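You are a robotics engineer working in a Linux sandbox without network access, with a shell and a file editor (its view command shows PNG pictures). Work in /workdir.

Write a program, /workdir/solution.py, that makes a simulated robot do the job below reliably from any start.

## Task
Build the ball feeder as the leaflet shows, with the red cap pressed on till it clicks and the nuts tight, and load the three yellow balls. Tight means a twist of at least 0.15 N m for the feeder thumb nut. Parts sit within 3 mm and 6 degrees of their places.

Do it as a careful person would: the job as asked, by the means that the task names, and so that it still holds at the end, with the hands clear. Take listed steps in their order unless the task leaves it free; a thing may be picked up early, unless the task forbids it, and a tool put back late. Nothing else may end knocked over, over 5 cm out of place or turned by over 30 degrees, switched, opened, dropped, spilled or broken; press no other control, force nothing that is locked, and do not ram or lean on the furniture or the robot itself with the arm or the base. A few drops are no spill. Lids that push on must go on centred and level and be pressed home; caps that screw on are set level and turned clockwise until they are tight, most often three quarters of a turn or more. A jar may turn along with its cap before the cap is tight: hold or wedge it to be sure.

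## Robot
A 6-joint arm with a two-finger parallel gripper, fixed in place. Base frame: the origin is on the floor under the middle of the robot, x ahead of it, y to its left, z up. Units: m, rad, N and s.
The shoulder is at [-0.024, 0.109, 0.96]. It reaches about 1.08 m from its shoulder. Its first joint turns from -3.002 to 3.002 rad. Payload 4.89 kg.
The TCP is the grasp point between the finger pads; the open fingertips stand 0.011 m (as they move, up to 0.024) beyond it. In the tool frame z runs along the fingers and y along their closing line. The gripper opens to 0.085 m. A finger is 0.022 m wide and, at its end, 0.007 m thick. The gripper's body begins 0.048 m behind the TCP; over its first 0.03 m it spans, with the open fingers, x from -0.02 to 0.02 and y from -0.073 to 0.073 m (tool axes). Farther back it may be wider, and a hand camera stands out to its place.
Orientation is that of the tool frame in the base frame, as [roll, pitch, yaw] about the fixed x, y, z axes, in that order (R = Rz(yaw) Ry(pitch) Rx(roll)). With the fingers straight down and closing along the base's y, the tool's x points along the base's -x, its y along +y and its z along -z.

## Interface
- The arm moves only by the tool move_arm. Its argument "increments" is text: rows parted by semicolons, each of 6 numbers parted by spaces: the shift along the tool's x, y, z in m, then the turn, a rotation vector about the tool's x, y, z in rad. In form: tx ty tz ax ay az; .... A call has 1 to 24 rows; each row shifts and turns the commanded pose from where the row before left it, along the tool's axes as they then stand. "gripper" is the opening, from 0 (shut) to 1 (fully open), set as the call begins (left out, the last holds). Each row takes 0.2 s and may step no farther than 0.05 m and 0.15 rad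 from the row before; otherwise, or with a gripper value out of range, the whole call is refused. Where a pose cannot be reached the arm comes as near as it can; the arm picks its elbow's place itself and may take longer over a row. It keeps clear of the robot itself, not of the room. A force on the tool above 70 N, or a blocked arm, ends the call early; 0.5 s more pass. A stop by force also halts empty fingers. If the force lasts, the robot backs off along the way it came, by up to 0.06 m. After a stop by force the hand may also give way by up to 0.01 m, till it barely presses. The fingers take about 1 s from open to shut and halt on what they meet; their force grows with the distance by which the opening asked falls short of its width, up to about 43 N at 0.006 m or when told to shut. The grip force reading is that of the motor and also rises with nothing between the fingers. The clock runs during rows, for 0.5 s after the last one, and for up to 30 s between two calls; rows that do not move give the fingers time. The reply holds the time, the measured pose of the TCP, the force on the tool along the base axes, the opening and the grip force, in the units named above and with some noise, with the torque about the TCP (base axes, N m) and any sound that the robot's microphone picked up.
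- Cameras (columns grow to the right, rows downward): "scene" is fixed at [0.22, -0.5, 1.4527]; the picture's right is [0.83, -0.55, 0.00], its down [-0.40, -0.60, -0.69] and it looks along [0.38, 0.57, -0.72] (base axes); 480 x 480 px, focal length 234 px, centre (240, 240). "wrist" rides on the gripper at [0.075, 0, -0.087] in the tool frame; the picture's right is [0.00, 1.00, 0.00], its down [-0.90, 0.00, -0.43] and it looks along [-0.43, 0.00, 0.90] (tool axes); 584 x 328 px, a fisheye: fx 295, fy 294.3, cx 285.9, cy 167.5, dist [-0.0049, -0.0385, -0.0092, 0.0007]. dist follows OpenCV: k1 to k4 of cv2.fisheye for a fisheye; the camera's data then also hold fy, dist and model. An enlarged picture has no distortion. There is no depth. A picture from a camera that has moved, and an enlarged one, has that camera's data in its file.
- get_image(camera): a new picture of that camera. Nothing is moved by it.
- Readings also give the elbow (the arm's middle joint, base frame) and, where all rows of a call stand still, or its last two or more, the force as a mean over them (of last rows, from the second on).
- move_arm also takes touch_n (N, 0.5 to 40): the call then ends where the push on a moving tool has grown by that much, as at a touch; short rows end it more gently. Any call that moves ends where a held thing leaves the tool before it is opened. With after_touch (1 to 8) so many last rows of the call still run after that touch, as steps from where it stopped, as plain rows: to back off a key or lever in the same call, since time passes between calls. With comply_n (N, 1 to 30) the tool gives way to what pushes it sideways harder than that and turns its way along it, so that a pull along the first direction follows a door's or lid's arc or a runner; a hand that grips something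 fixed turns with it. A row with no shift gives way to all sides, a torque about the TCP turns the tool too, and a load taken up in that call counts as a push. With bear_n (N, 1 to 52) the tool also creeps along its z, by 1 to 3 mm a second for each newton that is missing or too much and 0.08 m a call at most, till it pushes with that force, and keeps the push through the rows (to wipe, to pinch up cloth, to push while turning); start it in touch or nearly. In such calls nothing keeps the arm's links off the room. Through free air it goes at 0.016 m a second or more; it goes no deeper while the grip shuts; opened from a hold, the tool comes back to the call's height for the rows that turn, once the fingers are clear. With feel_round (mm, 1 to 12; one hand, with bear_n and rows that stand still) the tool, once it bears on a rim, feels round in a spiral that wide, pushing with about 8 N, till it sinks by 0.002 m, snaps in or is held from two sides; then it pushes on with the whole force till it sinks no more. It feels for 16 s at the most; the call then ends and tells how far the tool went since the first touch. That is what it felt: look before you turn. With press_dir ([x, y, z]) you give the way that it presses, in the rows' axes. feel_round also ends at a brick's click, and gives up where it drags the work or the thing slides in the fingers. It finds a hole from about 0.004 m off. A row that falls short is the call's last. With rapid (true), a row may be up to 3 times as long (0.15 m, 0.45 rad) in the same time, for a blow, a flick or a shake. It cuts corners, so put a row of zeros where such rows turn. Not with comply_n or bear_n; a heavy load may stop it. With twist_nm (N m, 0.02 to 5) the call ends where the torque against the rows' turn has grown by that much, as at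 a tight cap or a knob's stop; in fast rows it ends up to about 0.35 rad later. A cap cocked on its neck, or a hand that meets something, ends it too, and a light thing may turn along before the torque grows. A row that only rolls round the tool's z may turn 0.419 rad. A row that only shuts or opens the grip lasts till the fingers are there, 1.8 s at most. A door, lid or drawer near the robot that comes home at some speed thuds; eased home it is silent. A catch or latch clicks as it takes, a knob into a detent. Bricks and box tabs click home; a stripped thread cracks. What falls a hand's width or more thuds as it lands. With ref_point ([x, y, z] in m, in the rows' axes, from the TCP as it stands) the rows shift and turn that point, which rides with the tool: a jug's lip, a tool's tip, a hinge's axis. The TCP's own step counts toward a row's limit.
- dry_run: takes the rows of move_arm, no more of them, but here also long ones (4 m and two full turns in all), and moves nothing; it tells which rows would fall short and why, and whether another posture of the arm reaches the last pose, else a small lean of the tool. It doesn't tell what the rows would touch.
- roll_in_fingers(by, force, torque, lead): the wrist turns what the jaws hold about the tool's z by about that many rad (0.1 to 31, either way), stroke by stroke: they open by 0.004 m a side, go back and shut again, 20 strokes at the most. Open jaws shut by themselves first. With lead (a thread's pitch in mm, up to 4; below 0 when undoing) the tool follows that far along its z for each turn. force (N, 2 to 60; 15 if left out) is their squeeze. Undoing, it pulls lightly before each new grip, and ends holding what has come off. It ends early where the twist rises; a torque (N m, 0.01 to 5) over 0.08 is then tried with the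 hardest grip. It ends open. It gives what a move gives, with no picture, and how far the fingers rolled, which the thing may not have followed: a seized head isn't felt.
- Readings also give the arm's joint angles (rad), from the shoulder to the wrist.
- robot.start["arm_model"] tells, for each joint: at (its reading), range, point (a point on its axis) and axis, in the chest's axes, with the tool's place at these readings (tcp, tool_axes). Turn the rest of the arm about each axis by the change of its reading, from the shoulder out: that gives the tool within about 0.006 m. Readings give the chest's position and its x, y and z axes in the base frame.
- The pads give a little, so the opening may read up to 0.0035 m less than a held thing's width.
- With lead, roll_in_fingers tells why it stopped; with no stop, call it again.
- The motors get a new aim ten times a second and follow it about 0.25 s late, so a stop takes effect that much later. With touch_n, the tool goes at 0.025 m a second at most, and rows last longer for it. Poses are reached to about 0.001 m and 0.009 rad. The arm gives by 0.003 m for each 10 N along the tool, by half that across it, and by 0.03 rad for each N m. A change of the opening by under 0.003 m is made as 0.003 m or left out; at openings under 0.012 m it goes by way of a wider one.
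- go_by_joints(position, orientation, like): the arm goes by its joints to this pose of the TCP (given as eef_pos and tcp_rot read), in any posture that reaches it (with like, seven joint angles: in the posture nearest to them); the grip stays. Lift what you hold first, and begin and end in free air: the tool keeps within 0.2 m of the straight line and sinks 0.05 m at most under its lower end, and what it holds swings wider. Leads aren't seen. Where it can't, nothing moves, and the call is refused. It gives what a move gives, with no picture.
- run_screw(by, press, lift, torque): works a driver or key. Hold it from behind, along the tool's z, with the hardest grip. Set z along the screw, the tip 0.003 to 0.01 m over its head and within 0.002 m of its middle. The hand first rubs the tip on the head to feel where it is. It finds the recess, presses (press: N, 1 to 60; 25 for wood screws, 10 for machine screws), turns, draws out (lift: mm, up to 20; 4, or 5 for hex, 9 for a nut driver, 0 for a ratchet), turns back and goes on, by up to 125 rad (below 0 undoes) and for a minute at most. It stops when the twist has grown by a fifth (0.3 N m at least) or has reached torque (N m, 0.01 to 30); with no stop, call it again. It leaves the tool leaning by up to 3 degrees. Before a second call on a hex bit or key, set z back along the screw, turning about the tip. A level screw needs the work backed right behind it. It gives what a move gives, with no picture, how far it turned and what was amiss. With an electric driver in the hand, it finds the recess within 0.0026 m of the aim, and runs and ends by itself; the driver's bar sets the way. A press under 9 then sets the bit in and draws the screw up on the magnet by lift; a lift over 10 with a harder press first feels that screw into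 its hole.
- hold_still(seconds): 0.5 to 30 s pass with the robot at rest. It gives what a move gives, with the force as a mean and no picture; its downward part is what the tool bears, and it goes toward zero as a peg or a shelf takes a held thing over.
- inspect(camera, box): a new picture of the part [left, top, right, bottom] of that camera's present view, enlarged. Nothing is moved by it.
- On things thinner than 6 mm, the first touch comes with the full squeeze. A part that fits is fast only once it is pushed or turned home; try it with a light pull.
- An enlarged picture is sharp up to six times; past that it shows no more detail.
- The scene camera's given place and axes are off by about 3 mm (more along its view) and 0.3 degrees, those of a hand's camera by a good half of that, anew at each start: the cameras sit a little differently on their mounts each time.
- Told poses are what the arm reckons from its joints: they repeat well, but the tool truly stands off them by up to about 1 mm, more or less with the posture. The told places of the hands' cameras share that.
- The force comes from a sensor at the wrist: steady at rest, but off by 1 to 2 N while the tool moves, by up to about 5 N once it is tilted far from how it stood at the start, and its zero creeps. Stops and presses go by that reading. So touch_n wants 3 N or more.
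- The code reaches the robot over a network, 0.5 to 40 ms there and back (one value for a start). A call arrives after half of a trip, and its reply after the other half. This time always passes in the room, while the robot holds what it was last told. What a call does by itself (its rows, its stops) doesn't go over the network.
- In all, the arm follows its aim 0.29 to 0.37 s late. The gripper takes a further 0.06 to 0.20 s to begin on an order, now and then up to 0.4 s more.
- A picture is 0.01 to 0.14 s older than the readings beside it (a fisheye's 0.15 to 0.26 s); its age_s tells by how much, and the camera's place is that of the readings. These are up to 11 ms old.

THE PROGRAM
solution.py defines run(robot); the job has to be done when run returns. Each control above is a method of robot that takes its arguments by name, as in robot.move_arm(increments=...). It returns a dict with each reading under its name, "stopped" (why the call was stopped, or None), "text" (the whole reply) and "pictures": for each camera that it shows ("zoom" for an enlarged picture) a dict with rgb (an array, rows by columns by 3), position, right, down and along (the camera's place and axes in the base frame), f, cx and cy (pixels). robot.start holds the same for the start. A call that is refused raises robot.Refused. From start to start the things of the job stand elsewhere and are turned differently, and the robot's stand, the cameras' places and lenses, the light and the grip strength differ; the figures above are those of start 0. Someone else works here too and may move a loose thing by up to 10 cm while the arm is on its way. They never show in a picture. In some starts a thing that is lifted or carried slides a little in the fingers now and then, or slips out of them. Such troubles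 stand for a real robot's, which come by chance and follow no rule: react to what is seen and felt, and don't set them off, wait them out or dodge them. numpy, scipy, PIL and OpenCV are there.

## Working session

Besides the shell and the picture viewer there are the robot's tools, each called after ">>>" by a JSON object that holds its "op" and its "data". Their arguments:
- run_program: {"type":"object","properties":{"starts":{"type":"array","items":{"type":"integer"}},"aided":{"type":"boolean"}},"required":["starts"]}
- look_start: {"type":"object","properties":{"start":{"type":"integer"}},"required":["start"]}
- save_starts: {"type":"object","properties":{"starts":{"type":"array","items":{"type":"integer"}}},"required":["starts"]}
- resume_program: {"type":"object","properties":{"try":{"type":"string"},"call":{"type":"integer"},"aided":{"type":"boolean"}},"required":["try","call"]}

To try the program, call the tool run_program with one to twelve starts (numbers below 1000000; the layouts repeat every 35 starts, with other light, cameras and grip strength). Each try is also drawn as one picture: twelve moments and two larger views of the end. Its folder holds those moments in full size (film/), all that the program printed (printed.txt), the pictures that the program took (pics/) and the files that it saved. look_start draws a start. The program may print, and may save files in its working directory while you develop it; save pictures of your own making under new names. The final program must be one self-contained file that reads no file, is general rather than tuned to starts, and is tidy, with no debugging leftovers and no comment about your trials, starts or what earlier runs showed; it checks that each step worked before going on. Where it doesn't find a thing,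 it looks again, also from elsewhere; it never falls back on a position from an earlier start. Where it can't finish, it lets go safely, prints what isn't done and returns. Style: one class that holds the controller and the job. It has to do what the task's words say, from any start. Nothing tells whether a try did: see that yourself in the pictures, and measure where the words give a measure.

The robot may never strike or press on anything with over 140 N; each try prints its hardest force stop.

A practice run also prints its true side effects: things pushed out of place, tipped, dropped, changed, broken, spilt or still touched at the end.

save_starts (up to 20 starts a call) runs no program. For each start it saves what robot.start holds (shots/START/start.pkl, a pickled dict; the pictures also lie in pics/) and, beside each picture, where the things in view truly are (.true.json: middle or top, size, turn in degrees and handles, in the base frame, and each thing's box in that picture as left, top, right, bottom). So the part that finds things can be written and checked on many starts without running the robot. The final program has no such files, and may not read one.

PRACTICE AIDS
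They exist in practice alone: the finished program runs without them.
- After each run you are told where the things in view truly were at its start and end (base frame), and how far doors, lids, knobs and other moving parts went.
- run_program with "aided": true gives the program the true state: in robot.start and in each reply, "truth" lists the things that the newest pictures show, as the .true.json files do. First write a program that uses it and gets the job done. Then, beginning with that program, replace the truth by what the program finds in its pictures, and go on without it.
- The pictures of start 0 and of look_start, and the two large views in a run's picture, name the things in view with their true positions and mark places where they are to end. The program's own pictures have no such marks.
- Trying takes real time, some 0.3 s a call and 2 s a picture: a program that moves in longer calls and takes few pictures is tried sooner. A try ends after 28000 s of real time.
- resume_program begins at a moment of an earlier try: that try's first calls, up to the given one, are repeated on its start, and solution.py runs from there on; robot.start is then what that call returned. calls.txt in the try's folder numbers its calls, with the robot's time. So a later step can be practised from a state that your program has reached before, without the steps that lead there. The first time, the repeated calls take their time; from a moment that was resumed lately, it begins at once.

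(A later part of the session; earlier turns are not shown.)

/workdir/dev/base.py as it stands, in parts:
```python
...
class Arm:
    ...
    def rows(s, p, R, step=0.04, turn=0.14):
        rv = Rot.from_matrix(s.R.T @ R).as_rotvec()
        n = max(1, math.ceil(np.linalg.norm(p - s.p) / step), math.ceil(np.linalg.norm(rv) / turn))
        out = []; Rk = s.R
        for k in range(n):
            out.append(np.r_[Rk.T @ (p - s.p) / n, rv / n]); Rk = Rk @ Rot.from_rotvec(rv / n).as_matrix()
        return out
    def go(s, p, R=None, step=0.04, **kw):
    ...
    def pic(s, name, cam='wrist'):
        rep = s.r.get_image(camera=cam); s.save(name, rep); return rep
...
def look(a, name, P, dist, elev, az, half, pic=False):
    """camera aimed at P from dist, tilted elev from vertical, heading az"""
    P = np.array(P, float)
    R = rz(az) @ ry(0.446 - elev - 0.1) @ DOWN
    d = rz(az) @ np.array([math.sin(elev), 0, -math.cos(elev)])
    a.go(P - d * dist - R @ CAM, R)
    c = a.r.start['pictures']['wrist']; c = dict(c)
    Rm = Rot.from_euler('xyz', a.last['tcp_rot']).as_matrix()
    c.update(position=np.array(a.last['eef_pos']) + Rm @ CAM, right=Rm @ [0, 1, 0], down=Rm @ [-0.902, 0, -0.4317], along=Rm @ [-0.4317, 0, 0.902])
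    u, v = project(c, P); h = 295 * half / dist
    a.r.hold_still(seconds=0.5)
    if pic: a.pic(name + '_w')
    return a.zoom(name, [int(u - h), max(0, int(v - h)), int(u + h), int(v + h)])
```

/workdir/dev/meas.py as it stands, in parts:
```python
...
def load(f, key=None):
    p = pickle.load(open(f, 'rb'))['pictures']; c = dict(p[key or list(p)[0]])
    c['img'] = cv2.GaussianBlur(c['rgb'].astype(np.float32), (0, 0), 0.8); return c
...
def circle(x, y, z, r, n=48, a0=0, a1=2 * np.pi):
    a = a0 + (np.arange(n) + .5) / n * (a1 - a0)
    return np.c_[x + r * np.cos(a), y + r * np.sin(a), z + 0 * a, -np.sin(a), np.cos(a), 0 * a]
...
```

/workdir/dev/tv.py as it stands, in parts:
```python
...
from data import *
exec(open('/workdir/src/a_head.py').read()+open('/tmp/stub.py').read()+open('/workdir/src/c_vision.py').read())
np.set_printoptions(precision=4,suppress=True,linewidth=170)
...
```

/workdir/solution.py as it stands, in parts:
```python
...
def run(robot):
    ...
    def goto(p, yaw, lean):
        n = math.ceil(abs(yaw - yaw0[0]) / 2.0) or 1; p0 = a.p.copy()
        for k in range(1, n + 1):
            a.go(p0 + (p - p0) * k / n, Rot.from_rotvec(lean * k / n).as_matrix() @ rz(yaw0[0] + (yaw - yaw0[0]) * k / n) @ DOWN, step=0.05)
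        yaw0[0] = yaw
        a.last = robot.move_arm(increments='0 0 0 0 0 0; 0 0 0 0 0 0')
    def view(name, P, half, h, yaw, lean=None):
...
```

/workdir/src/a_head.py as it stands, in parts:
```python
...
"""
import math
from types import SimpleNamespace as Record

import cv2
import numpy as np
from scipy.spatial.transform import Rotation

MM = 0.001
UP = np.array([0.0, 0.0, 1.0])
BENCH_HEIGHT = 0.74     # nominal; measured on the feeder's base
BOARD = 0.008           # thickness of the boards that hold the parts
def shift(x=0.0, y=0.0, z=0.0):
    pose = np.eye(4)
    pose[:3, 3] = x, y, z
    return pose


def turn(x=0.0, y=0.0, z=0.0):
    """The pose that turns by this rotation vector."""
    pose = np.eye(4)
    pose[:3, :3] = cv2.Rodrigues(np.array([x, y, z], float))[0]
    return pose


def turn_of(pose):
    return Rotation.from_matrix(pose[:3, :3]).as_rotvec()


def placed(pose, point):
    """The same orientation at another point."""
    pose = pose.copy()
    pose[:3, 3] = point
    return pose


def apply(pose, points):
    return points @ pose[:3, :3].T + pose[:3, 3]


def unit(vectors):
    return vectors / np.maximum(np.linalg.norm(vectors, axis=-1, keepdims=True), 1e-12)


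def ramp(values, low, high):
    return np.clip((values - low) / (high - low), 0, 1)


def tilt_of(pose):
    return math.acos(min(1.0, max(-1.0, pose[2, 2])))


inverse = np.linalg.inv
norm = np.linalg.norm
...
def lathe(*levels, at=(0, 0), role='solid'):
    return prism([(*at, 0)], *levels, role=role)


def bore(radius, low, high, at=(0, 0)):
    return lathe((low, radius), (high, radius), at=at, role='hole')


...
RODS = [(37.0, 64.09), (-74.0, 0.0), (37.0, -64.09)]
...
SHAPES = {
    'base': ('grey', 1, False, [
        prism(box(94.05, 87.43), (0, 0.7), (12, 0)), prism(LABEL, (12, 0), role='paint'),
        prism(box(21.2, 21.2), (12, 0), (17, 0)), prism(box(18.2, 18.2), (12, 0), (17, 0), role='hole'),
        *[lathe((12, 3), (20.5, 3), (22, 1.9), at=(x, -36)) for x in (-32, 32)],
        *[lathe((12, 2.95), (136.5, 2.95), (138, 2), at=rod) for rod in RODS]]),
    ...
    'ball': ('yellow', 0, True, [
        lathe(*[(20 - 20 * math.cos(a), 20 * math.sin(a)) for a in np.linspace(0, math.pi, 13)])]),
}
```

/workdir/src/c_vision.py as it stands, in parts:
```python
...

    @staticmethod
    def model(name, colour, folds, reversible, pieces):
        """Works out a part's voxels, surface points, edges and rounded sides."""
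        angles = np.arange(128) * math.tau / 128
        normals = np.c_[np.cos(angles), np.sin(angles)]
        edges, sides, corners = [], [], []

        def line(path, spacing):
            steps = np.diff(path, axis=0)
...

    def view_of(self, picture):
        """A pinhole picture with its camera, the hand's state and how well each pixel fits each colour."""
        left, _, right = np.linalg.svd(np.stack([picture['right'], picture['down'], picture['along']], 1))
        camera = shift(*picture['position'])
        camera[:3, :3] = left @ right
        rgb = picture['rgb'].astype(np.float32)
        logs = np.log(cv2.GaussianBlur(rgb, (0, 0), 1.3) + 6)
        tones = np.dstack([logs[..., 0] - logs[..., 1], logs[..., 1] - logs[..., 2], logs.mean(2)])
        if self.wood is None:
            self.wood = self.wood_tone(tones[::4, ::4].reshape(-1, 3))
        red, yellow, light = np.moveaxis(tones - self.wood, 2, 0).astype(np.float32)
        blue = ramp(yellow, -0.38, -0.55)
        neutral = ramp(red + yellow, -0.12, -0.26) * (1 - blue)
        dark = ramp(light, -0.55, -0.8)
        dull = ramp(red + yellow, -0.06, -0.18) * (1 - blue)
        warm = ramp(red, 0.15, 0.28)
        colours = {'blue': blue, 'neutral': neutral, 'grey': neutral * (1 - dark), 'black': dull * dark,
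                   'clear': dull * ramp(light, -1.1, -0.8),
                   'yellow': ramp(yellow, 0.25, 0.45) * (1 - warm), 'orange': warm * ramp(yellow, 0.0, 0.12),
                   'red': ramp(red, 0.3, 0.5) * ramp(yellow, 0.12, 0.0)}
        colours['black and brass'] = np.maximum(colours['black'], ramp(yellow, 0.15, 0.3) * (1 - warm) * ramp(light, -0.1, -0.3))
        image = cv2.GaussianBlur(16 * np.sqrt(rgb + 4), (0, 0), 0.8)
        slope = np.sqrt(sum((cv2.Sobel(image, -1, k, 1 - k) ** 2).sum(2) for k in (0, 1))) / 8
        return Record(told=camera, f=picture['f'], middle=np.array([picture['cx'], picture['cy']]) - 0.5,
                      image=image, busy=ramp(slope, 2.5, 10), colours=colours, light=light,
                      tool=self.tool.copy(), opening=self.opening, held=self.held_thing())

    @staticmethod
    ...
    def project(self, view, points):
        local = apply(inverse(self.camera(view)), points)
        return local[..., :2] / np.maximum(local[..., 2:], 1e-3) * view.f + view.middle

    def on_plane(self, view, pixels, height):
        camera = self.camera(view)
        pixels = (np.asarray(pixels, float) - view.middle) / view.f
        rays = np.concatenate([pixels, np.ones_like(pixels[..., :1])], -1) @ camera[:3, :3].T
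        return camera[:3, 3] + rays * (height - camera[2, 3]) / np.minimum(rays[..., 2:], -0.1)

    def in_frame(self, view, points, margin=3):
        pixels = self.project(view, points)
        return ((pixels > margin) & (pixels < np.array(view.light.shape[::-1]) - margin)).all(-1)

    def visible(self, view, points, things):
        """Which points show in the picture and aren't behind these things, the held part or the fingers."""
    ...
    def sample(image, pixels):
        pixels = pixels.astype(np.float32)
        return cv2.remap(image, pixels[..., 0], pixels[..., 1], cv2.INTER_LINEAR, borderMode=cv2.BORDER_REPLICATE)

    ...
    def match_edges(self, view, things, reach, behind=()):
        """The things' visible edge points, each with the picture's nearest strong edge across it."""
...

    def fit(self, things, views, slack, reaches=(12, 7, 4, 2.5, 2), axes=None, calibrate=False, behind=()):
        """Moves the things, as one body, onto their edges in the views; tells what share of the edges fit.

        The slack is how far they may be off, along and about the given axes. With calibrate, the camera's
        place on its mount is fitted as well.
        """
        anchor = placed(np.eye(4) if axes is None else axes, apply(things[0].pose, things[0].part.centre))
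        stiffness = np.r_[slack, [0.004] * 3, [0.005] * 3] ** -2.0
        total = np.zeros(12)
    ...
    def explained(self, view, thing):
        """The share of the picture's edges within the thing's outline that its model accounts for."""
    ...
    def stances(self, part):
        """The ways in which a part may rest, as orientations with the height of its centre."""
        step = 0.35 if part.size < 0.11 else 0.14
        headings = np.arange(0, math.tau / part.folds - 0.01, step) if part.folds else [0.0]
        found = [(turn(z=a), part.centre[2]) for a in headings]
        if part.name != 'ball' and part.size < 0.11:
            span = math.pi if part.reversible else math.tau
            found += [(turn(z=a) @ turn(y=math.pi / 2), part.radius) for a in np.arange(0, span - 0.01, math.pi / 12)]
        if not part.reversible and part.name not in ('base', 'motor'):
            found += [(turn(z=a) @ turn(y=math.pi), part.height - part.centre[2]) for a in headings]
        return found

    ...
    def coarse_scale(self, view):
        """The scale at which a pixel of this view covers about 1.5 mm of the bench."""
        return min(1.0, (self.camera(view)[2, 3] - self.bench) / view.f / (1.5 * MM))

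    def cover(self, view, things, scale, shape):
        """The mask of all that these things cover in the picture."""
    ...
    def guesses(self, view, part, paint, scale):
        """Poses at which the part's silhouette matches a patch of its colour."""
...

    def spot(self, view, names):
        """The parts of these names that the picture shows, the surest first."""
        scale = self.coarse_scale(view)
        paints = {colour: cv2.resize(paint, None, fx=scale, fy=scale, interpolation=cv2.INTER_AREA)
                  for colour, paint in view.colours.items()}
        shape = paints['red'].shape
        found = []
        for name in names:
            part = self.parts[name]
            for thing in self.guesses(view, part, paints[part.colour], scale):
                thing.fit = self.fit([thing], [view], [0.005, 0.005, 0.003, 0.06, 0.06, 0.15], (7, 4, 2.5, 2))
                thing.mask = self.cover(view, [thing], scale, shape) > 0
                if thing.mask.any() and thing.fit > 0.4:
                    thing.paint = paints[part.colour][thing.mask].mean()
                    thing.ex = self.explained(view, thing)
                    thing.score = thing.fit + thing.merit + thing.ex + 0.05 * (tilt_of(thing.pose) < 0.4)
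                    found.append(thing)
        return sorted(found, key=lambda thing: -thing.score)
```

View /tmp/a.png

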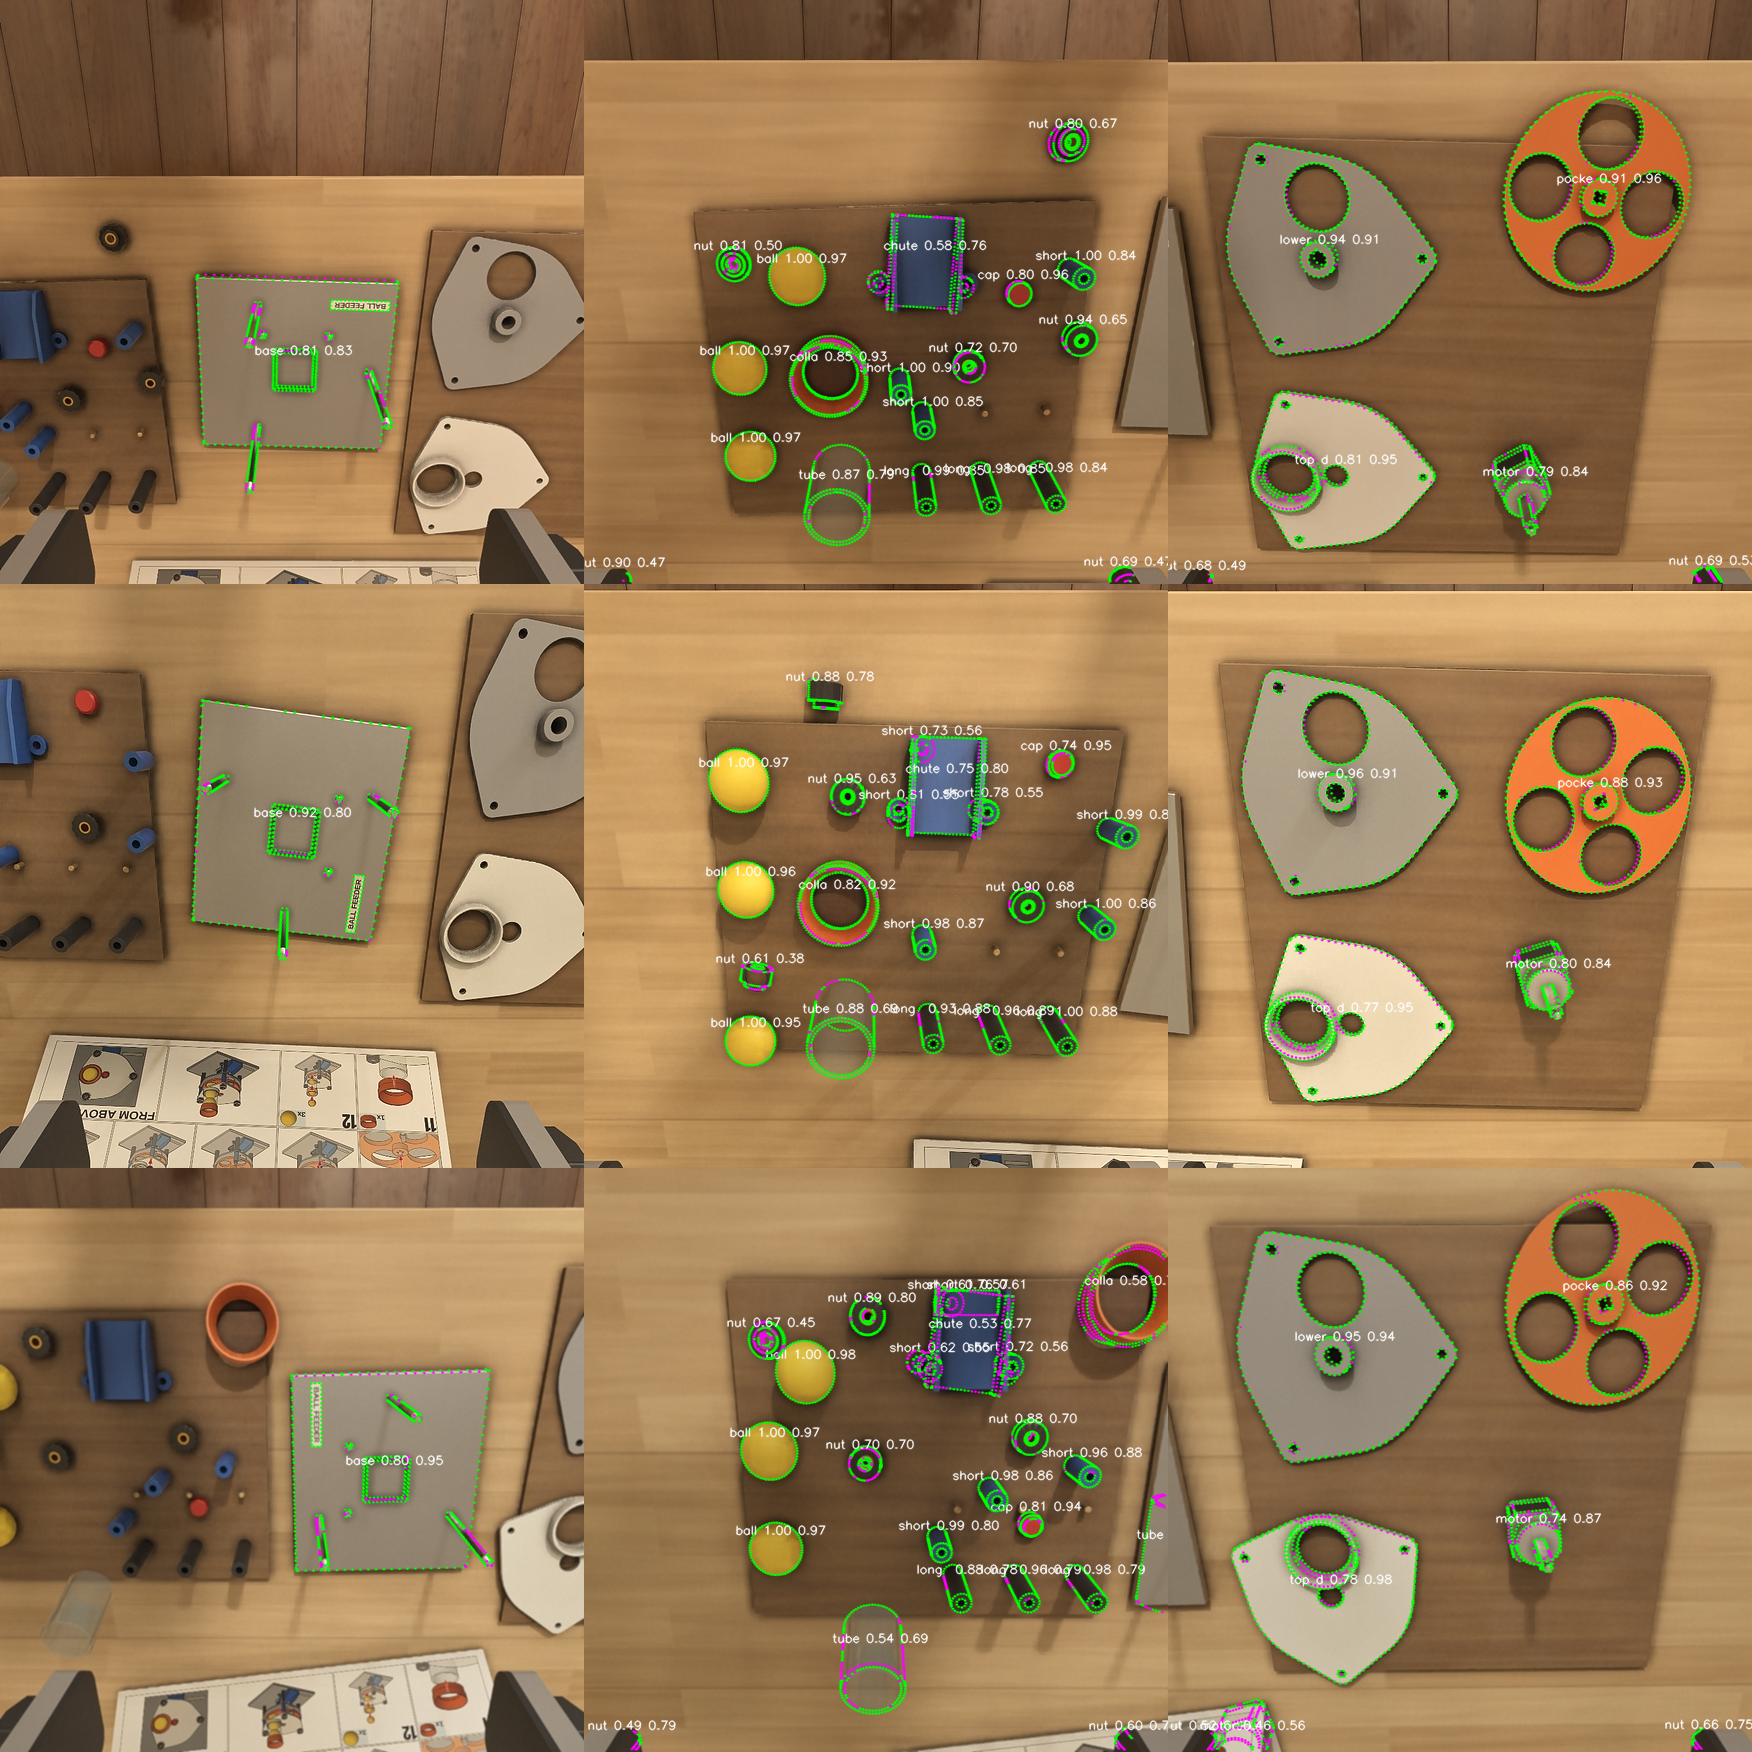

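```bash
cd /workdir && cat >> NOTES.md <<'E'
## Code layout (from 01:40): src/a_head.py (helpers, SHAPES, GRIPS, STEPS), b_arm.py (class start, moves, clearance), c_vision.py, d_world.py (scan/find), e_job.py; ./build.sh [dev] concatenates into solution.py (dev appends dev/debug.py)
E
python - <<'E'
s=open('src/a_head.py').read()
s=s.replace("import numpy as np\n","import numpy as np\nfrom scipy import ndimage\n")
s=s.replace("""np.linspace(0, math.pi, 13)])]),
}
""","""np.linspace(0, math.pi, 13)])]),
    'ball ring': ('black', 0, True, [lathe((0, 11), (3, 11)), bore(7.5, 0, 3)]),
}

ANY = range(0, 360, 15)
# name: where the fingertips go (mm, part frame), the width there, headings of the jaws (degrees; 0 closes along y)
GRIPS = {
    'chute': ((0, 20, 14), 49.5, (90, 270)),
    'motor': ((0, 0, 62), 8, (0, 90, 180, 270)),
    'long spacer': ((0, 0, 51), 15, ANY),
    'lower deck': ((0, 0, 7), 24, ANY),
    'pocket disc': ((0, 0, 9.8), 24, ANY),
    'cap': ((0, 0, 2), 17, ANY),
    'short spacer': ((0, 0, 25), 15, ANY),
    'top deck': ((40, 0, 7), 56, (60, 75, 90, 105, 120, 240, 255, 270, 285, 300)),
    'nut': ((0, 0, 4), 23.5, ANY),
    'tube': ((0, 0, 52), 48.4, ANY),
    'collar': ((0, 0, 10), 59, ANY),
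    'ball': ((0, 0, 15), 40, ANY),
}


def step(name, x, y, z, lead_in, on='base', drop=0):
    \"\"\"A part's seat (mm, in the frame of the base), how far above it the part first engages, the part
    that centres it, and how far above the seat the fingers have to let go.\"\"\"
    return Record(name=name, seat=shift(x * MM, y * MM, z * MM), lead_in=lead_in * MM, on=on, drop=drop * MM)


STEPS = [
    step('chute', 0, -53, 12, 10),
    step('motor', 0, 0, 12, 5),
    *[step('long spacer', *rod, 12, 126, drop=7) for rod in RODS],
    step('lower deck', 0, 0, 74, 64),
    step('pocket disc', 0, 0, 93, 26, on='motor'),
    step('cap', 0, 0, 111, 8, on='motor'),
    *[step('short spacer', *rod, 79, 59) for rod in RODS],
    step('top deck', 0, 0, 121, 17),
    *[step('nut', *rod, 126, 12) for rod in RODS],
    step('tube', 40, 0, 126, 12),
    step('collar', 40, 0, 198, 8, on='tube'),
    *[step('ball', 40, 0, z, 225 - z, on='tube', drop=212 - z) for z in (79, 119, 159)],
]
DOWN = np.diag([-1.0, 1.0, -1.0, 1.0])

""")
open('src/a_head.py','w').write(s)
E
cat > src/b_arm.py <<'E'

class FeederJob:
    """The arm's controller, the hand camera's vision and the steps of the leaflet."""

    def __init__(self, robot):
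        self.robot = robot
        self.parts = {name: self.model(name, *shape) for name, shape in SHAPES.items()}
        self.held = None                    # the part in the fingers, with its pose in the tool frame
        self.clicked = False
        self.note(robot.start)
        self.lens = robot.start['pictures']['wrist']
        self.eye = inverse(self.tool) @ self.camera_pose(self.lens)
        self.mount = np.eye(4)              # the camera's true place, relative to its told one
        axis, shoulder = np.array(robot.start['arm_model']['point'][:2]) + robot.start['chest position']
        self.shoulder = np.r_[axis[:2], shoulder[2]]
        self.bench = BENCH_HEIGHT
        self.wood = None
        self.built = []                     # the base and all that is seated on it
        self.loose = []                     # parts seen lying about
        self.clutter = np.zeros((0, 3))     # whatever else stands on the bench: x, y, height
        self.bumps = np.zeros((0, 3))       # points where the fingers met something unseen
        self.doubts = []                    # places where a part was spotted but not confirmed

    # ------------------------------------------------------------------ moving the arm

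    def note(self, reply):
        """Takes over the readings of a reply; tells whether its call ran to the end."""
        self.reply = reply
        self.tool = shift(*reply['eef_pos'])
        self.tool[:3, :3] = Rotation.from_euler('xyz', reply['tcp_rot']).as_matrix()
        self.opening = reply['opening']
        self.clicked |= 'click' in reply.get('text', '').lower()
        return not reply.get('stopped')

    def send(self, rows, **options):
        """Runs the rows; raises if the held part is lost, else tells whether they all ran."""
        for first in range(0, len(rows), 24):
            text = '; '.join(' '.join(f'{value:.6f}' for value in row) for row in rows[first:first + 24])
            finished = self.note(self.robot.move_arm(increments=text, **options))
            if self.held and not finished:
                self.note(self.robot.hold_still(seconds=0.6))
            if self.held and self.opening < self.held.width - 0.0065:
                name, self.held = self.held.part.name, None
                raise RuntimeError(f'the {name} slipped out of the fingers')
            if not finished:
                return False
        return True

    def wrist(self, pose):
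        """For this pose of the tool: the first and last joint's angles and the wrist's three knuckles."""
        centre = pose[:3, 3] - 0.242 * pose[:3, 2]
        x, y, _ = centre - self.shoulder
        first = math.atan2(y, x) - math.asin(min(1.0, 0.1333 / math.hypot(x, y)))
        side = np.array([-math.sin(first), math.cos(first), 0.0])
        axis = unit(np.cross(pose[:3, 2], side))
        last = math.atan2(-axis @ pose[:3, 1], axis @ pose[:3, 0]) - math.pi
        return first, math.remainder(last, math.tau), [centre, centre - 0.1 * axis, centre - 0.1 * axis - 0.1333 * side]

    def reachable(self, pose):
        _, last, knuckles = self.wrist(pose)
        return abs(last) < 2.85 and 0.2 < norm(knuckles[2] - self.shoulder) < 0.803 and pose[2, 2] < -0.5

    def coordinates(self, pose):
        """A pose as position, lean from the vertical and heading, the heading within the wrist's range."""
        across = np.cross(-UP, pose[:3, 2])
        lean = unit(across) * math.acos(min(1.0, -pose[2, 2]))
        first = self.wrist(pose)[0]
        heading = first + math.remainder(turn_of(turn(*-lean) @ pose @ DOWN)[2] - first, math.tau)
        return np.r_[pose[:3, 3], lean[:2], heading]

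    def between(self, start, end, stride):
        """Evenly spaced poses after the start, up to the end."""
        start, end = self.coordinates(start), self.coordinates(end)
        change = end - start
        count = max(1, math.ceil(norm(change[:3]) / stride), math.ceil((norm(change[3:5]) + abs(change[5])) / 0.14))
        return [shift(*c[:3]) @ turn(*c[3:5]) @ turn(z=c[5]) @ DOWN for c in np.linspace(start, end, count + 1)[1:]]

    def move(self, *poses, stride=0.04, settle=0, **options):
        """Goes straight from pose to pose; tells whether it got there."""
        path = [self.tool]
        for pose in poses:
            path += self.between(path[-1], pose, stride)
        changes = [inverse(before) @ after for before, after in zip(path, path[1:])]
        return self.send([np.r_[c[:3, 3], turn_of(c)] for c in changes] + [np.zeros(6)] * settle, **options)

    def align(self, pose):
        """Goes to a nearby pose and trims until the readings agree with it."""
        for _ in range(4):
            error = inverse(self.tool) @ pose
            if norm(error[:3, 3]) < 0.3 * MM and norm(turn_of(error)) < 0.004:
                break
            if not self.move(pose, stride=0.01, settle=1):
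                raise RuntimeError('the hand was stopped while lining up')

    def set_jaws(self, width):
        self.send([np.zeros(6)] * 2, gripper=min(1.0, width / 0.085))

    @staticmethod
    def raised(pose, by):
        return shift(z=by) @ pose

    def travel(self, goal, jaws=None):
        """Goes to the goal over everything in between."""
        width = max(self.opening, jaws or 0)
        points = self.obstacles()
        lowest = self.bench + (0.15 if norm((goal - self.tool)[:2, 3]) > 0.06 else 0.03)
        for floor in np.arange(lowest, self.bench + 0.36, 0.02):
            ends = [self.raised(pose, max(0.0, floor - self.lowest(pose, width))) for pose in (self.tool, goal)]
            path = ends[:1] + self.between(*ends, 0.03)
            if all(self.gap(pose, width, points, self.held) > 0.008 for pose in path):
                break
        options = {} if jaws is None else {'gripper': min(1.0, jaws / 0.085)}
        if not (self.move(ends[0], stride=0.025) and self.move(ends[1], goal, settle=2, **options)):
            raise RuntimeError(f'the arm was stopped on its way: {self.reply["stopped"]}')

    # ------------------------------------------------------------------ room for the hand

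    @staticmethod
    def fingertip(width):
        """How far the fingertips stand beyond the TCP at this opening."""
        return math.sqrt(0.0575 ** 2 - (width / 2 - 0.0055) ** 2) - 0.033

    def hand(self, width):
        """The half of the hand with y above zero, as boxes of low and high corner in the tool frame."""
        y, z = width / 2 / MM, self.fingertip(width) / MM
        return MM * np.array([
            [(-11, y, z - 18), (11, y + 8, z)], [(-11, y, z - 37), (11, y + 14, z - 18)],
            [(-15, y, -48), (15, y + 26, z - 37)], [(-20, 0, -98), (20, max(64, y + 31), -48)],
            [(-38, 0, -200), (38, 38, -98)], [(-53, 0, -130), (0, 30, -81)],
            [(68, 0, -115), (102, 14, -74)], [(0, 0, -135), (102, 20, -98)]])

    def lowest(self, pose, width):
        """The height of the lowest point of the hand and of what it holds."""
        boxes = self.hand(width)
        rise = pose[2, :3] * [1, -np.sign(pose[2, 1]), 1]
        height = pose[2, 3] + np.minimum(boxes[:, 0] * rise, boxes[:, 1] * rise).sum(1).min()
        if self.held:
            height = min(height, apply(pose @ self.held.pose, self.held.part.cloud)[:, 2].min())
        return height

    def gap(self, pose, width, points, load=None):
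        """The least distance of the points from the hand, the wrist and a load in the fingers."""
        knuckles = self.wrist(pose)[2]
        gap = min(knuckle[2] for knuckle in knuckles) - 0.06 - self.bench - BOARD
        local = apply(inverse(pose), points)
        for knuckle in knuckles:
            high = points[points[:, 2] > knuckle[2] - 0.09]
            gap = min(gap, norm(high - knuckle, axis=1).min(initial=1) - 0.06)
        local = local[(abs(local[:, :2]) < 0.15).all(1)]
        near = local[local[:, 2] < 0.05]
        near[:, 1] = abs(near[:, 1])
        for low, high in self.hand(width):
            gap = min(gap, norm(np.maximum(0, np.maximum(low - near, near - high)), axis=1).min(initial=1))
        if load:
            inner = apply(inverse(load.pose), local)
            gap = min(gap, np.maximum(norm(inner[:, :2], axis=1) - load.part.radius,
                                      abs(inner[:, 2] - load.part.height / 2) - load.part.height / 2).min(initial=1))
        return gap

    def obstacles(self, without=None):
        """Points on all that is known to stand on the bench."""
        points = [apply(t.pose, t.part.cloud) for t in self.built + self.loose if t is not without]
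        for level in (0.004, 0.013, 0.022, *np.arange(0.04, 0.25, 0.02)):
            feet = self.clutter[self.clutter[:, 2] >= level]
            points.append(np.c_[feet[:, :2], np.full(len(feet), self.bench + level)])
        return np.vstack(points + [self.bumps])

E
cat > src/d_world.py <<'E'

    # ------------------------------------------------------------------ looking around

    def held_thing(self):
        return self.held and Record(part=self.held.part, pose=self.tool @ self.held.pose)

    def picture(self, points, margin=1.15):
        """An enlarged picture of the hand camera that frames these points."""
        lens = self.lens
        local = apply(inverse(self.tool @ self.eye), points)
        angle = np.arctan2(norm(local[:, :2], axis=1), local[:, 2])
        bent = angle * (1 + sum(k * angle ** (2 * n + 2) for n, k in enumerate(lens['dist'])))
        pixels = unit(local[:, :2]) * bent[:, None] * lens['f'] + [lens['cx'], lens['cy']]
        size = np.array(lens['rgb'].shape[1::-1], float)
        low, high = np.clip([pixels.min(0), pixels.max(0)], 0, size)
        half = float(np.clip((high - low).max() / 2 * margin, 55, size[1] / 2))
        centre = np.clip((low + high) / 2, half, size - half)
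        reply = self.robot.inspect(camera='wrist', box=[round(float(v), 1) for v in (*centre - half, *centre + half)])
        return self.view_of(reply['pictures']['zoom'])

    def picture_of(self, *things):
        return self.picture(np.vstack([apply(t.pose, t.part.cloud) for t in things]), 1.25)

    def aim(self, point, distance, slant=0.0, swing=0.0):
        """Takes the open hand to where its camera sees the point from this distance.

        The view is slanted to the side by the slant, and the hand turned from its heading by the swing.
        """
        points = self.obstacles()
        heading = self.coordinates(self.tool)[5] + swing
        sight = np.array([-math.sin(0.22), 0.0, math.cos(0.22)])
        outward = np.cross(unit((point - self.shoulder) * [1, 1, 0]), UP)
        options = [(abs(yaw) * 0.3 + lean * 2 + more * 12, yaw, lean, more, side)
                   for yaw in np.arange(-6, 7) * 0.5 for lean in (0, 0.12, 0.25, 0.4, 0.6)
                   for more in (0, 0.05, 0.1, 0.18) for side in ((1, -1) if slant else (0,))]
        for _, yaw, lean, more, side in sorted(options):
            attitude = turn(*outward * lean) @ turn(z=heading + yaw) @ turn(x=side * slant) @ DOWN
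            pose = placed(attitude, point - attitude[:3, :3] @ (sight * (distance + more) + self.eye[:3, 3]))
            if self.reachable(pose) and self.gap(pose, 0.085, points) > 0.025:
                return self.travel(pose, 0.085)
        raise RuntimeError('no place to look from')

    def survey(self, point, distance, **how):
        """A view of the bench around the point, as wide as it gets clear of the fingers."""
        self.aim(point, distance, **how)
        band = [(-math.sin(a), 0.0, math.cos(a)) for a in (-0.11, 0.52)]
        return self.picture(apply(self.tool, self.eye[:3, 3] + np.array(band)), 1.0)

    def scan(self, point, distance=0.4):
        """Looks at the bench around the point and brings the map of it up to date."""
        view = self.survey(np.r_[point[:2], self.bench + 0.02], distance)
        wanted = {step.name for step in STEPS[len(self.built) - 1:]} | {'ball ring'}
        found = self.spot(view, sorted(wanted))
        self.loose = [t for t in self.loose if self.visible(view, apply(t.pose, t.part.cloud), self.built).mean() < 0.9]
        for thing in found:
            twins = [t for t in self.loose if t.part is thing.part
                     and norm(self.middle(t) - self.middle(thing)) < max(0.014, t.part.radius)]
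            if not twins or thing.shown > 0.8:
                self.loose = [t for t in self.loose if not any(t is twin for twin in twins)] + [thing]
        self.map_clutter(view)
        return view

    def map_clutter(self, view):
        """Notes what the view shows besides wood and known parts: paper stands tall, pegs and the rest are low."""
        scale = self.coarse_scale(view)
        foreign, paper, light = (cv2.resize(layer, None, fx=scale, fy=scale, interpolation=cv2.INTER_AREA)
                                 for layer in (view.foreign, view.colours['grey'], view.light))
        known = cv2.dilate(self.cover(view, self.built + self.loose, scale, light.shape), np.ones((7, 7), np.uint8)) > 0
        rest = ndimage.binary_opening((foreign > 0.5) & ~known, np.ones((4, 4)))
        blobs, count = ndimage.label(rest)
        tall = np.r_[False, ndimage.sum(paper, blobs, range(1, count + 1)) > 500][blobs]
        feet = np.c_[self.clutter[:, :2], np.full(len(self.clutter), self.bench)]
        kept = [self.clutter[~self.in_frame(view, feet, 8)]]
        for mask, height, every in ((tall, 0.24, 5), (rest & ~tall, 0.03, 3)):
            for contour in cv2.findContours(mask.astype(np.uint8), cv2.RETR_EXTERNAL, cv2.CHAIN_APPROX_NONE)[0]:
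                kept.append(self.on_plane(view, contour[::every, 0] / scale, self.bench) * [1, 1, 0] + height * UP)
        ring = np.hypot(*np.mgrid[-5:6, -5:6]).round() == 5
        glint = cv2.blur(light, (2, 2)) - ndimage.percentile_filter(light, 85, footprint=ring)
        pegs = np.argwhere((glint > 0.17) & (glint == ndimage.maximum_filter(glint, 7)) & ~known & ~rest)[:, ::-1]
        for top in self.on_plane(view, pegs / scale, self.bench + 0.022):
            kept.append(top * [1, 1, 0] + MM * np.array([(3, 0, 23), (-3, 0, 23), (0, 3, 23), (0, -3, 23)]))
        self.clutter = np.vstack(kept)

    def find_base(self):
        """Finds the base, with all that is built on it, and where the camera sits on its mount."""
        built = self.built or [Record(part=self.parts['base'], pose=np.eye(4))]
        stations = [self.middle(built[0])] * bool(self.built)
        stations += [np.r_[self.shoulder[:2] + r * np.array([math.cos(a), math.sin(a)]), self.bench]
                     for r in (0.62, 0.8, 0.45) for a in (0.25, -0.15, 0.65, -0.55, 1.05)]
        for _ in range(len(stations)):
            view = self.survey(stations.pop(0), 0.6)
            scale = self.coarse_scale(view)
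            paint = cv2.resize(view.colours['grey'], None, fx=scale, fy=scale, interpolation=cv2.INTER_AREA)
            best = Record(score=1.1, group=None)
            for guess in self.guesses(view, built[0].part, paint, scale):
                group = [Record(part=t.part, pose=guess.pose @ inverse(built[0].pose) @ t.pose) for t in built]
                score = guess.merit + self.fit(group, [view], [0.01, 0.01, 0.01, 0.005, 0.005, 0.1], (12, 9, 6, 4, 2.5, 2))
                best = max(best, Record(score=score, group=group), key=lambda option: option.score)
            if best.group:
                self.built = best.group
                if self.measure_base():
                    return
        raise RuntimeError('the base is nowhere to be seen')

    def measure_base(self):
        """Fits the base and the camera's mount to views from several sides; tells whether they fit."""
        views = []
        for slant, swing in ((0, 0), (0.5, 0), (0, 2.1), (0.5, 0), (0, 2.1)):
            self.aim(self.middle(self.built[0]) + 0.03 * UP, 0.36, slant, swing)
            views.append(self.picture(apply(self.built[0].pose, self.built[0].part.cloud), 1.05))
            share = self.fit(self.built, views, [0.01, 0.01, 0.01, 0.005, 0.005, 0.05], (20, 12, 7, 4, 2.5, 2),
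                             calibrate=len(views) > 1)
            if share < 0.4:
                return False
        self.bench = self.built[0].pose[2, 3]
        return True

    def search(self, name):
        """Scans the bench, from the base outward, until a part of this name turns up."""
        for distance in (0.55, 0.42):
            for x, y in ((0, -0.28), (0, 0.28), (0, 0), (0.17, -0.28), (-0.17, -0.28), (0.17, 0.28), (-0.17, 0.28),
                         (-0.17, 0), (0.17, 0), (0, -0.55), (0, 0.55), (0.17, -0.55), (0.17, 0.55)):
                self.scan(self.middle(self.built[0]) + [x, y, 0], distance)
                if any(t.part.name == name and not self.doubted(t) for t in self.loose):
                    return
            self.doubts = []
        if not any(t.part.name == name for t in self.loose):
            raise RuntimeError(f'no {name} is to be seen')

    def doubted(self, thing):
        return sum(name == thing.part.name and norm(place - self.middle(thing)) < 0.015 for name, place in self.doubts)

    def find(self, name, near=None):
        """Looks at the likeliest loose part of this name afresh, from two sides, and returns it."""
        def likeliest():
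            options = [t for t in self.loose if t.part.name == name]
            if near is not None:
                return min(options, key=lambda t: norm(self.middle(t) - near), default=None)
            return max(options, default=None,
                       key=lambda t: t.score - self.doubted(t) + 0.3 * (tilt_of(t.pose) < 0.3))

        for _ in range(6):
            thing = likeliest()
            if thing is None or self.doubted(thing) > 1:
                self.search(name)
                thing = likeliest()
            place = self.middle(thing)
            first = self.scan(place)
            thing = min((t for t in self.loose if t.part.name == name and t.view is first),
                        key=lambda t: norm(self.middle(t) - place) + 0.2 * self.doubted(t), default=None)
            if thing is None:
                self.doubts.append((name, place))
                continue
            self.aim(self.middle(thing), 0.27, slant=0.5)
            second = self.picture(self.middle(thing) + thing.part.size / 2 * np.vstack([np.eye(3), -np.eye(3)]), 1.4)
            if self.triangulate(thing, first, second):
                return thing
            self.doubts.append((name, self.middle(thing)))
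        raise RuntimeError(f'no {name} could be made out')

    def triangulate(self, thing, first, second):
        """Settles a spotted part's stance and pose from two views; tells whether it is what it seemed."""
        paint = second.colours[thing.part.colour]
        sight = unit(self.middle(thing) - self.camera(first)[:3, 3])
        best = Record(score=0)
        for rival in thing.rivals:
            cloud = apply(rival.pose, thing.part.cloud)
            depths = np.arange(-0.03, 0.016, 0.001)
            match = self.sample(paint, self.project(second, cloud + depths[:, None, None] * sight)).mean(1)
            depth = np.average(depths, weights=np.maximum(match - match.max() + 0.03, 0))
            trial = Record(part=thing.part, pose=shift(*depth * sight) @ rival.pose)
            self.fit([trial], [first, second], [0.004] * 3 + [0.25] * 3, (20, 14, 9, 6, 4, 2.5, 2), behind=self.built)
            trials = [trial]
            for rest in (0, math.pi / 2, math.pi):
                if abs(tilt_of(trial.pose) - rest) < 0.12:
                    flat = Record(part=thing.part, pose=self.levelled(trial, rest))
                    spin = 0.2 if rest == math.pi / 2 and thing.part.folds else 1e-4
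                    self.fit([flat], [first, second], [0.004] * 3 + [spin, spin, 0.2], (4, 2.5, 2), behind=self.built)
                    trials.append(flat)
            for option in trials:
                views = first, second
                share = self.fit([option], views, [1e-5] * 6, (2,), behind=self.built)
                option.score = (share + np.mean([self.explained(view, option) for view in views])
                                + 0.04 * (option is not trial) + 0.04 * (tilt_of(option.pose) < 0.4))
                best = max(best, option, key=lambda option: option.score)
        thing.pose = best.pose
        return best.score > 1.0

    def levelled(self, thing, tilt):
        """The thing's pose, turned about its middle to exactly this tilt."""
        hinge = unit(np.cross(UP, thing.pose[:3, 2]))
        attitude = turn(*hinge * (tilt - tilt_of(thing.pose))) @ thing.pose
        return placed(attitude, self.middle(thing)) @ shift(*-thing.part.centre)
E
python - <<'E'
s=open('/workdir/src/c_vision.py').read()
s=s.replace("""        left, _, right = np.linalg.svd(np.stack([picture['right'], picture['down'], picture['along']], 1))
        camera = shift(*picture['position'])
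        camera[:3, :3] = left @ right
""","").replace("told=camera,","told=self.camera_pose(picture),")
s=s.replace("""    def view_of(self, picture):""","""    @staticmethod
    def camera_pose(picture):
        left, _, right = np.linalg.svd(np.stack([picture['right'], picture['down'], picture['along']], 1))
        pose = shift(*picture['position'])
        pose[:3, :3] = left @ right
        return pose

    def view_of(self, picture):""")
s=s.replace("colours=colours, light=light,\n","colours=colours, light=light,\n                      foreign=ramp(np.hypot(red, yellow), 0.14, 0.22),\n")
i=s.index("    def spot(self")
s=s[:i]+'''    def spot(self, view, names):
        """The loose parts of these names that the view shows, each with its rivals in other stances."""
        scale = self.coarse_scale(view)
        paints = {colour: cv2.resize(paint, None, fx=scale, fy=scale, interpolation=cv2.INTER_AREA)
                  for colour, paint in view.colours.items()}
        shape = paints['red'].shape
        options = []
        for part in (self.parts[name] for name in names):
            alike = [t for t in self.built if t.part.colour == part.colour or part.colour not in VIVID]
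            paint = paints[part.colour] * (1 - self.cover(view, alike, scale, shape))
            for thing in self.guesses(view, part, paint, scale):
                thing.fit = self.fit([thing], [view], [0.005, 0.005, 0.005, 0.08, 0.08, 0.15], (9, 6, 4, 2.5, 2))
                thing.shown = self.visible(view, apply(thing.pose, part.cloud), []).mean()
                if thing.fit > 0.35 and thing.shown > 0.45:
                    thing.ex = self.explained(view, thing)
                    thing.score = 2 * thing.merit + thing.fit + thing.ex + 0.05 * (tilt_of(thing.pose) < 0.4)
                    options.append(thing)
        options.sort(key=lambda thing: -thing.score)
        found, taken = [], np.zeros(shape, bool)
        for thing in (option for option in options if option.score > 2.3):
            mask = self.cover(view, [thing], scale, shape) > 0
            if taken[mask].mean() < 0.35:
                taken |= mask
                thing.view = view
                thing.rivals = [Record(pose=t.pose) for t in options if t.part is thing.part and t.score > thing.score - 0.7
                                and norm(self.middle(t) - self.middle(thing)) < 0.4 * thing.part.size]
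                found.append(thing)
        return found
'''
s=s.replace("if part.name != 'ball' and part.size < 0.11:","if 'ball' not in part.name and part.size < 0.11:")
open('/workdir/src/c_vision.py','w').write(s)
s=open('/workdir/src/a_head.py').read()
s=s.replace("ANY = range","VIVID = ('blue', 'red', 'orange', 'yellow')\nANY = range")
open('/workdir/src/a_head.py','w').write(s)
E
cat > src/e_job.py <<'E'

    # ------------------------------------------------------------------ planning a grip

    def grips(self, thing):
        """Ways to take the thing: each with the thing's pose, spun if it is round, and the tool's pose on it."""
        part = thing.part
        site, width, headings = GRIPS[part.name]
        site, width = np.array(site) * MM, width * MM
        pose = thing.pose
        if part.name == 'ball':
            pose = shift(*self.middle(thing) - part.centre)
        elif not part.folds and 0.02 < tilt_of(pose) < 3.12:
            pose = pose @ turn(z=math.atan2(pose[2, 1], pose[2, 0]))
        if part.reversible and pose[2, 2] < -0.05:
            pose = pose @ shift(z=part.height) @ turn(y=math.pi)
        ends = [pose] + [pose @ shift(z=part.height) @ turn(y=math.pi)] * bool(part.reversible and pose[2, 2] < 0.3)
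        for pose, heading, lean in itertools.product(ends, np.radians(headings), np.radians(LEANS)):
            attitude = DOWN @ turn(y=lean)
            tip = 0.011 * (UP + attitude[:3, 2])
            corners = tip + 0.011 * np.array([[1], [-1]]) * attitude[:3, 0]
            if abs(lean) < math.pi / 2:
                tip[2] -= min(0.0, corners[:, 2].min())
            else:
                tip[2] -= max(0.0, site[2] + corners[:, 2].max() - part.height + 1.5 * MM)
            if tilt_of(pose) > 0.8:
                forward = np.sign(attitude[0, 2])
                tip[0] -= forward * max(0.0, (forward * corners[:, 0]).max() - part.radius + 1.5 * MM)
            on_part = placed(attitude, tip) @ shift(z=-self.fingertip(width))
            if part.folds:
                grip = Record(pose=pose, tool=shift(*site) @ turn(z=heading) @ on_part)
            else:
                grip = Record(pose=pose @ turn(z=heading), tool=shift(*site) @ on_part)
            if (grip.pose @ grip.tool)[2, 2] < -0.55:
                grip.width, grip.lean = width, lean
                yield grip

    def strain(self, tool, width, points, floor):
        """What it costs to come down to this pose of the tool and leave it; infinite if it can't be done."""
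        way = [tool, tool @ shift(z=-0.03), self.raised(tool @ shift(z=-0.03), 0.06)]
        high = self.raised(tool, max(0.0, self.bench + 0.24 - tool[2, 3]))
        if not all(self.reachable(pose) for pose in way + [high]) or self.lowest(tool, width) < floor:
            return math.inf
        gap = min(self.gap(pose, width + JAW_PLAY, points) for pose in way)
        if gap < 1.5 * MM:
            return math.inf
        return 3 * max(0.0, 1 - gap / 0.008) ** 2 + 0.3 * max(0.0, 1 - gap / 0.03) + 0.05 * abs(self.wrist(tool)[1])

    def plan(self, thing, targets, steepest=1.0):
        """The best grip that takes the thing to one of the target poses, or None."""
        middle = self.middle(thing)
        points = self.obstacles(without=thing)
        points = points[np.minimum(norm(points - middle, axis=1), norm(points - targets[0][:3, 3], axis=1)) < 0.4]
        own = apply(thing.pose, thing.part.cloud)
        askew = abs(math.sin(2 * tilt_of(thing.pose))) > 0.1 and thing.part.name != 'ball'
        floor = self.bench + BOARD if askew else own[:, 2].min()
        heading = self.coordinates(self.tool)[5]
        best, costs = Record(cost=math.inf), {}
        for grip in sorted(self.grips(thing), key=lambda grip: (grip.pose @ grip.tool)[2, 2]):
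            take = grip.pose @ grip.tool
            lift = max(0.0, floor + MM - self.lowest(take, grip.width))
            take = self.raised(take, lift)
            grip.tool = inverse(grip.pose) @ take
            slants = [tilt_of(take @ DOWN)] + [tilt_of(target @ grip.tool @ DOWN) for target in targets]
            if lift > 0.005 or 2 * slants[0] ** 2 + slants[0] > best.cost or min(slants[1:]) > steepest:
                continue
            if self.gap(take, grip.width + JAW_PLAY, own) < 0.5 * MM:
                continue
            cost = self.strain(take, grip.width, points, floor) + 2 * slants[0] ** 2 + slants[0] + 100 * lift
            cost += 0.03 * abs(self.coordinates(take)[5] - heading)
            for target, slant in zip(targets, slants[1:]):
                if cost + 2 * slant ** 2 < best.cost and slant <= steepest:
                    put = target @ grip.tool
                    key = tuple(put.round(3).ravel())
                    if key not in costs:
                        costs[key] = self.strain(put, grip.width, points, self.bench) + 2 * slant ** 2
                    total = cost + costs[key] + 0.03 * abs(self.coordinates(put)[5] - self.coordinates(take)[5])
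                    if total < best.cost:
                        best = Record(cost=total, grip=grip, target=target)
        return best if best.cost < math.inf else None

    # ------------------------------------------------------------------ taking and letting go

    def take(self, thing, grip):
        """Grips the thing and lifts it."""
        name = thing.part.name
        thing.pose = grip.pose
        depth = self.fingertip(grip.width) - apply(inverse(grip.tool), thing.part.cloud)[:, 2].min()
        back = shift(z=-depth - 0.015)
        self.travel(thing.pose @ grip.tool @ back, grip.width + JAW_PLAY)
        before = self.middle(thing)
        share = self.fit([thing], [self.picture_of(thing)], [0.002, 0.002, 0.0001, 1e-3, 1e-3, 0.03], (16, 10, 6, 4, 2.5, 2),
                         behind=self.built)
        if share < 0.35 or norm(self.middle(thing) - before) > 0.004:
            raise RuntimeError(f'the {name} is no longer where it was')
        goal = thing.pose @ grip.tool
        self.align(goal @ back)
        self.move(goal @ shift(z=-0.012), stride=0.004, touch_n=4) and self.move(goal, stride=0.002, touch_n=4)
        if (inverse(self.tool) @ goal)[2, 3] > 0.003:
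            y, z = grip.width / 2 + JAW_PLAY / 2 + 0.004, self.fingertip(grip.width)
            self.bumps = np.vstack([self.bumps, apply(self.tool, np.array([[0, y, z], [0, -y, z]]))])
            self.move(goal @ back, stride=0.01)
            raise RuntimeError(f'a finger met something beside the {name}')
        self.set_jaws(0)
        if not -0.0045 < self.opening - grip.width < 0.003:
            self.set_jaws(grip.width + JAW_PLAY)
            self.move(goal @ back, stride=0.01)
            raise RuntimeError(f'the fingers did not close on the {name}')
        self.loose = [t for t in self.loose if t is not thing]
        self.held = Record(part=thing.part, pose=inverse(self.tool) @ thing.pose, width=grip.width, origin=thing.pose)
        self.bumps = self.bumps[:0]
        self.move(self.raised(self.tool, 0.025), stride=0.005)

    def look_in_hand(self):
        """Finds how the part sits in the fingers now."""
        view = self.picture_of(self.held_thing())
        start, view.held = view.held, None
        best = Record(score=0)
        for slide in (0, 0.004, 0.008, 0.013):
            trial = Record(part=start.part, pose=self.raised(start.pose, -slide))
            share = self.fit([trial], [view], [0.002, 0.0007, 0.001, 0.01, 0.05, 0.03], (24, 16, 10, 6, 4, 2.5, 2), self.tool)
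            trial.score = share + self.explained(view, trial) - 0.05 * bool(slide)
            best = max(best, trial, key=lambda option: option.score)
        self.held.pose = inverse(self.tool) @ best.pose

    def let_go(self):
        """Opens the fingers a little and draws them back from the part."""
        held, self.held = self.held, None
        depth = self.fingertip(held.width) - apply(held.pose, held.part.cloud)[:, 2].min()
        self.set_jaws(held.width + JAW_PLAY)
        self.move(self.tool @ shift(z=-depth - 0.015), stride=0.008)

    def lower(self, goal, slow, force=5):
        """Comes down to the goal, the last stretch slowly, unless it touches; tells how far it stays above."""
        if self.tool[2, 3] - goal[2, 3] < slow + MM or self.move(self.raised(goal, slow), stride=0.005, touch_n=force):
            self.move(goal, stride=0.0012, touch_n=force)
        return self.tool[2, 3] - goal[2, 3]

    # ------------------------------------------------------------------ the steps of the leaflet

    def seat(self, step):
        """The pose in which the step's part belongs, centred on what carries it."""
        base = self.built[0].pose
        seat = base @ step.seat
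        if step.on != 'base':
            carrier = next(t for t in self.built if t.part.name == step.on)
            yaw = math.remainder(turn_of(inverse(base) @ carrier.pose)[2], math.pi / 2) if carrier.part.folds else 0
            top = apply(carrier.pose, carrier.part.height * UP)
            seat = placed(seat @ turn(z=yaw), np.r_[top[:2], seat[2, 3]])
        return seat

    def check_base(self):
        """Follows the base in a picture from where the hand is; tells whether it is still about there."""
        view = self.picture_of(*self.built)
        group = [Record(part=t.part, pose=t.pose) for t in self.built]
        share = self.fit(group, [view], [0.002, 0.002, 0.0002, 1e-4, 1e-4, 0.02], (12, 7, 4, 2.5, 2))
        if share > 0.4:
            self.built = group
        return share > 0.4

    def fit_part(self, step):
        part = self.parts[step.name]
        thing = self.find(step.name)
        spins = [turn(z=a) for a in np.arange(0, math.tau - 0.01, math.tau / (part.folds or 24))]
        seat = self.seat(step)
        plan = self.plan(thing, [self.raised(seat, step.drop) @ spin for spin in spins])
        if plan is None:
            raise RuntimeError('no grip')
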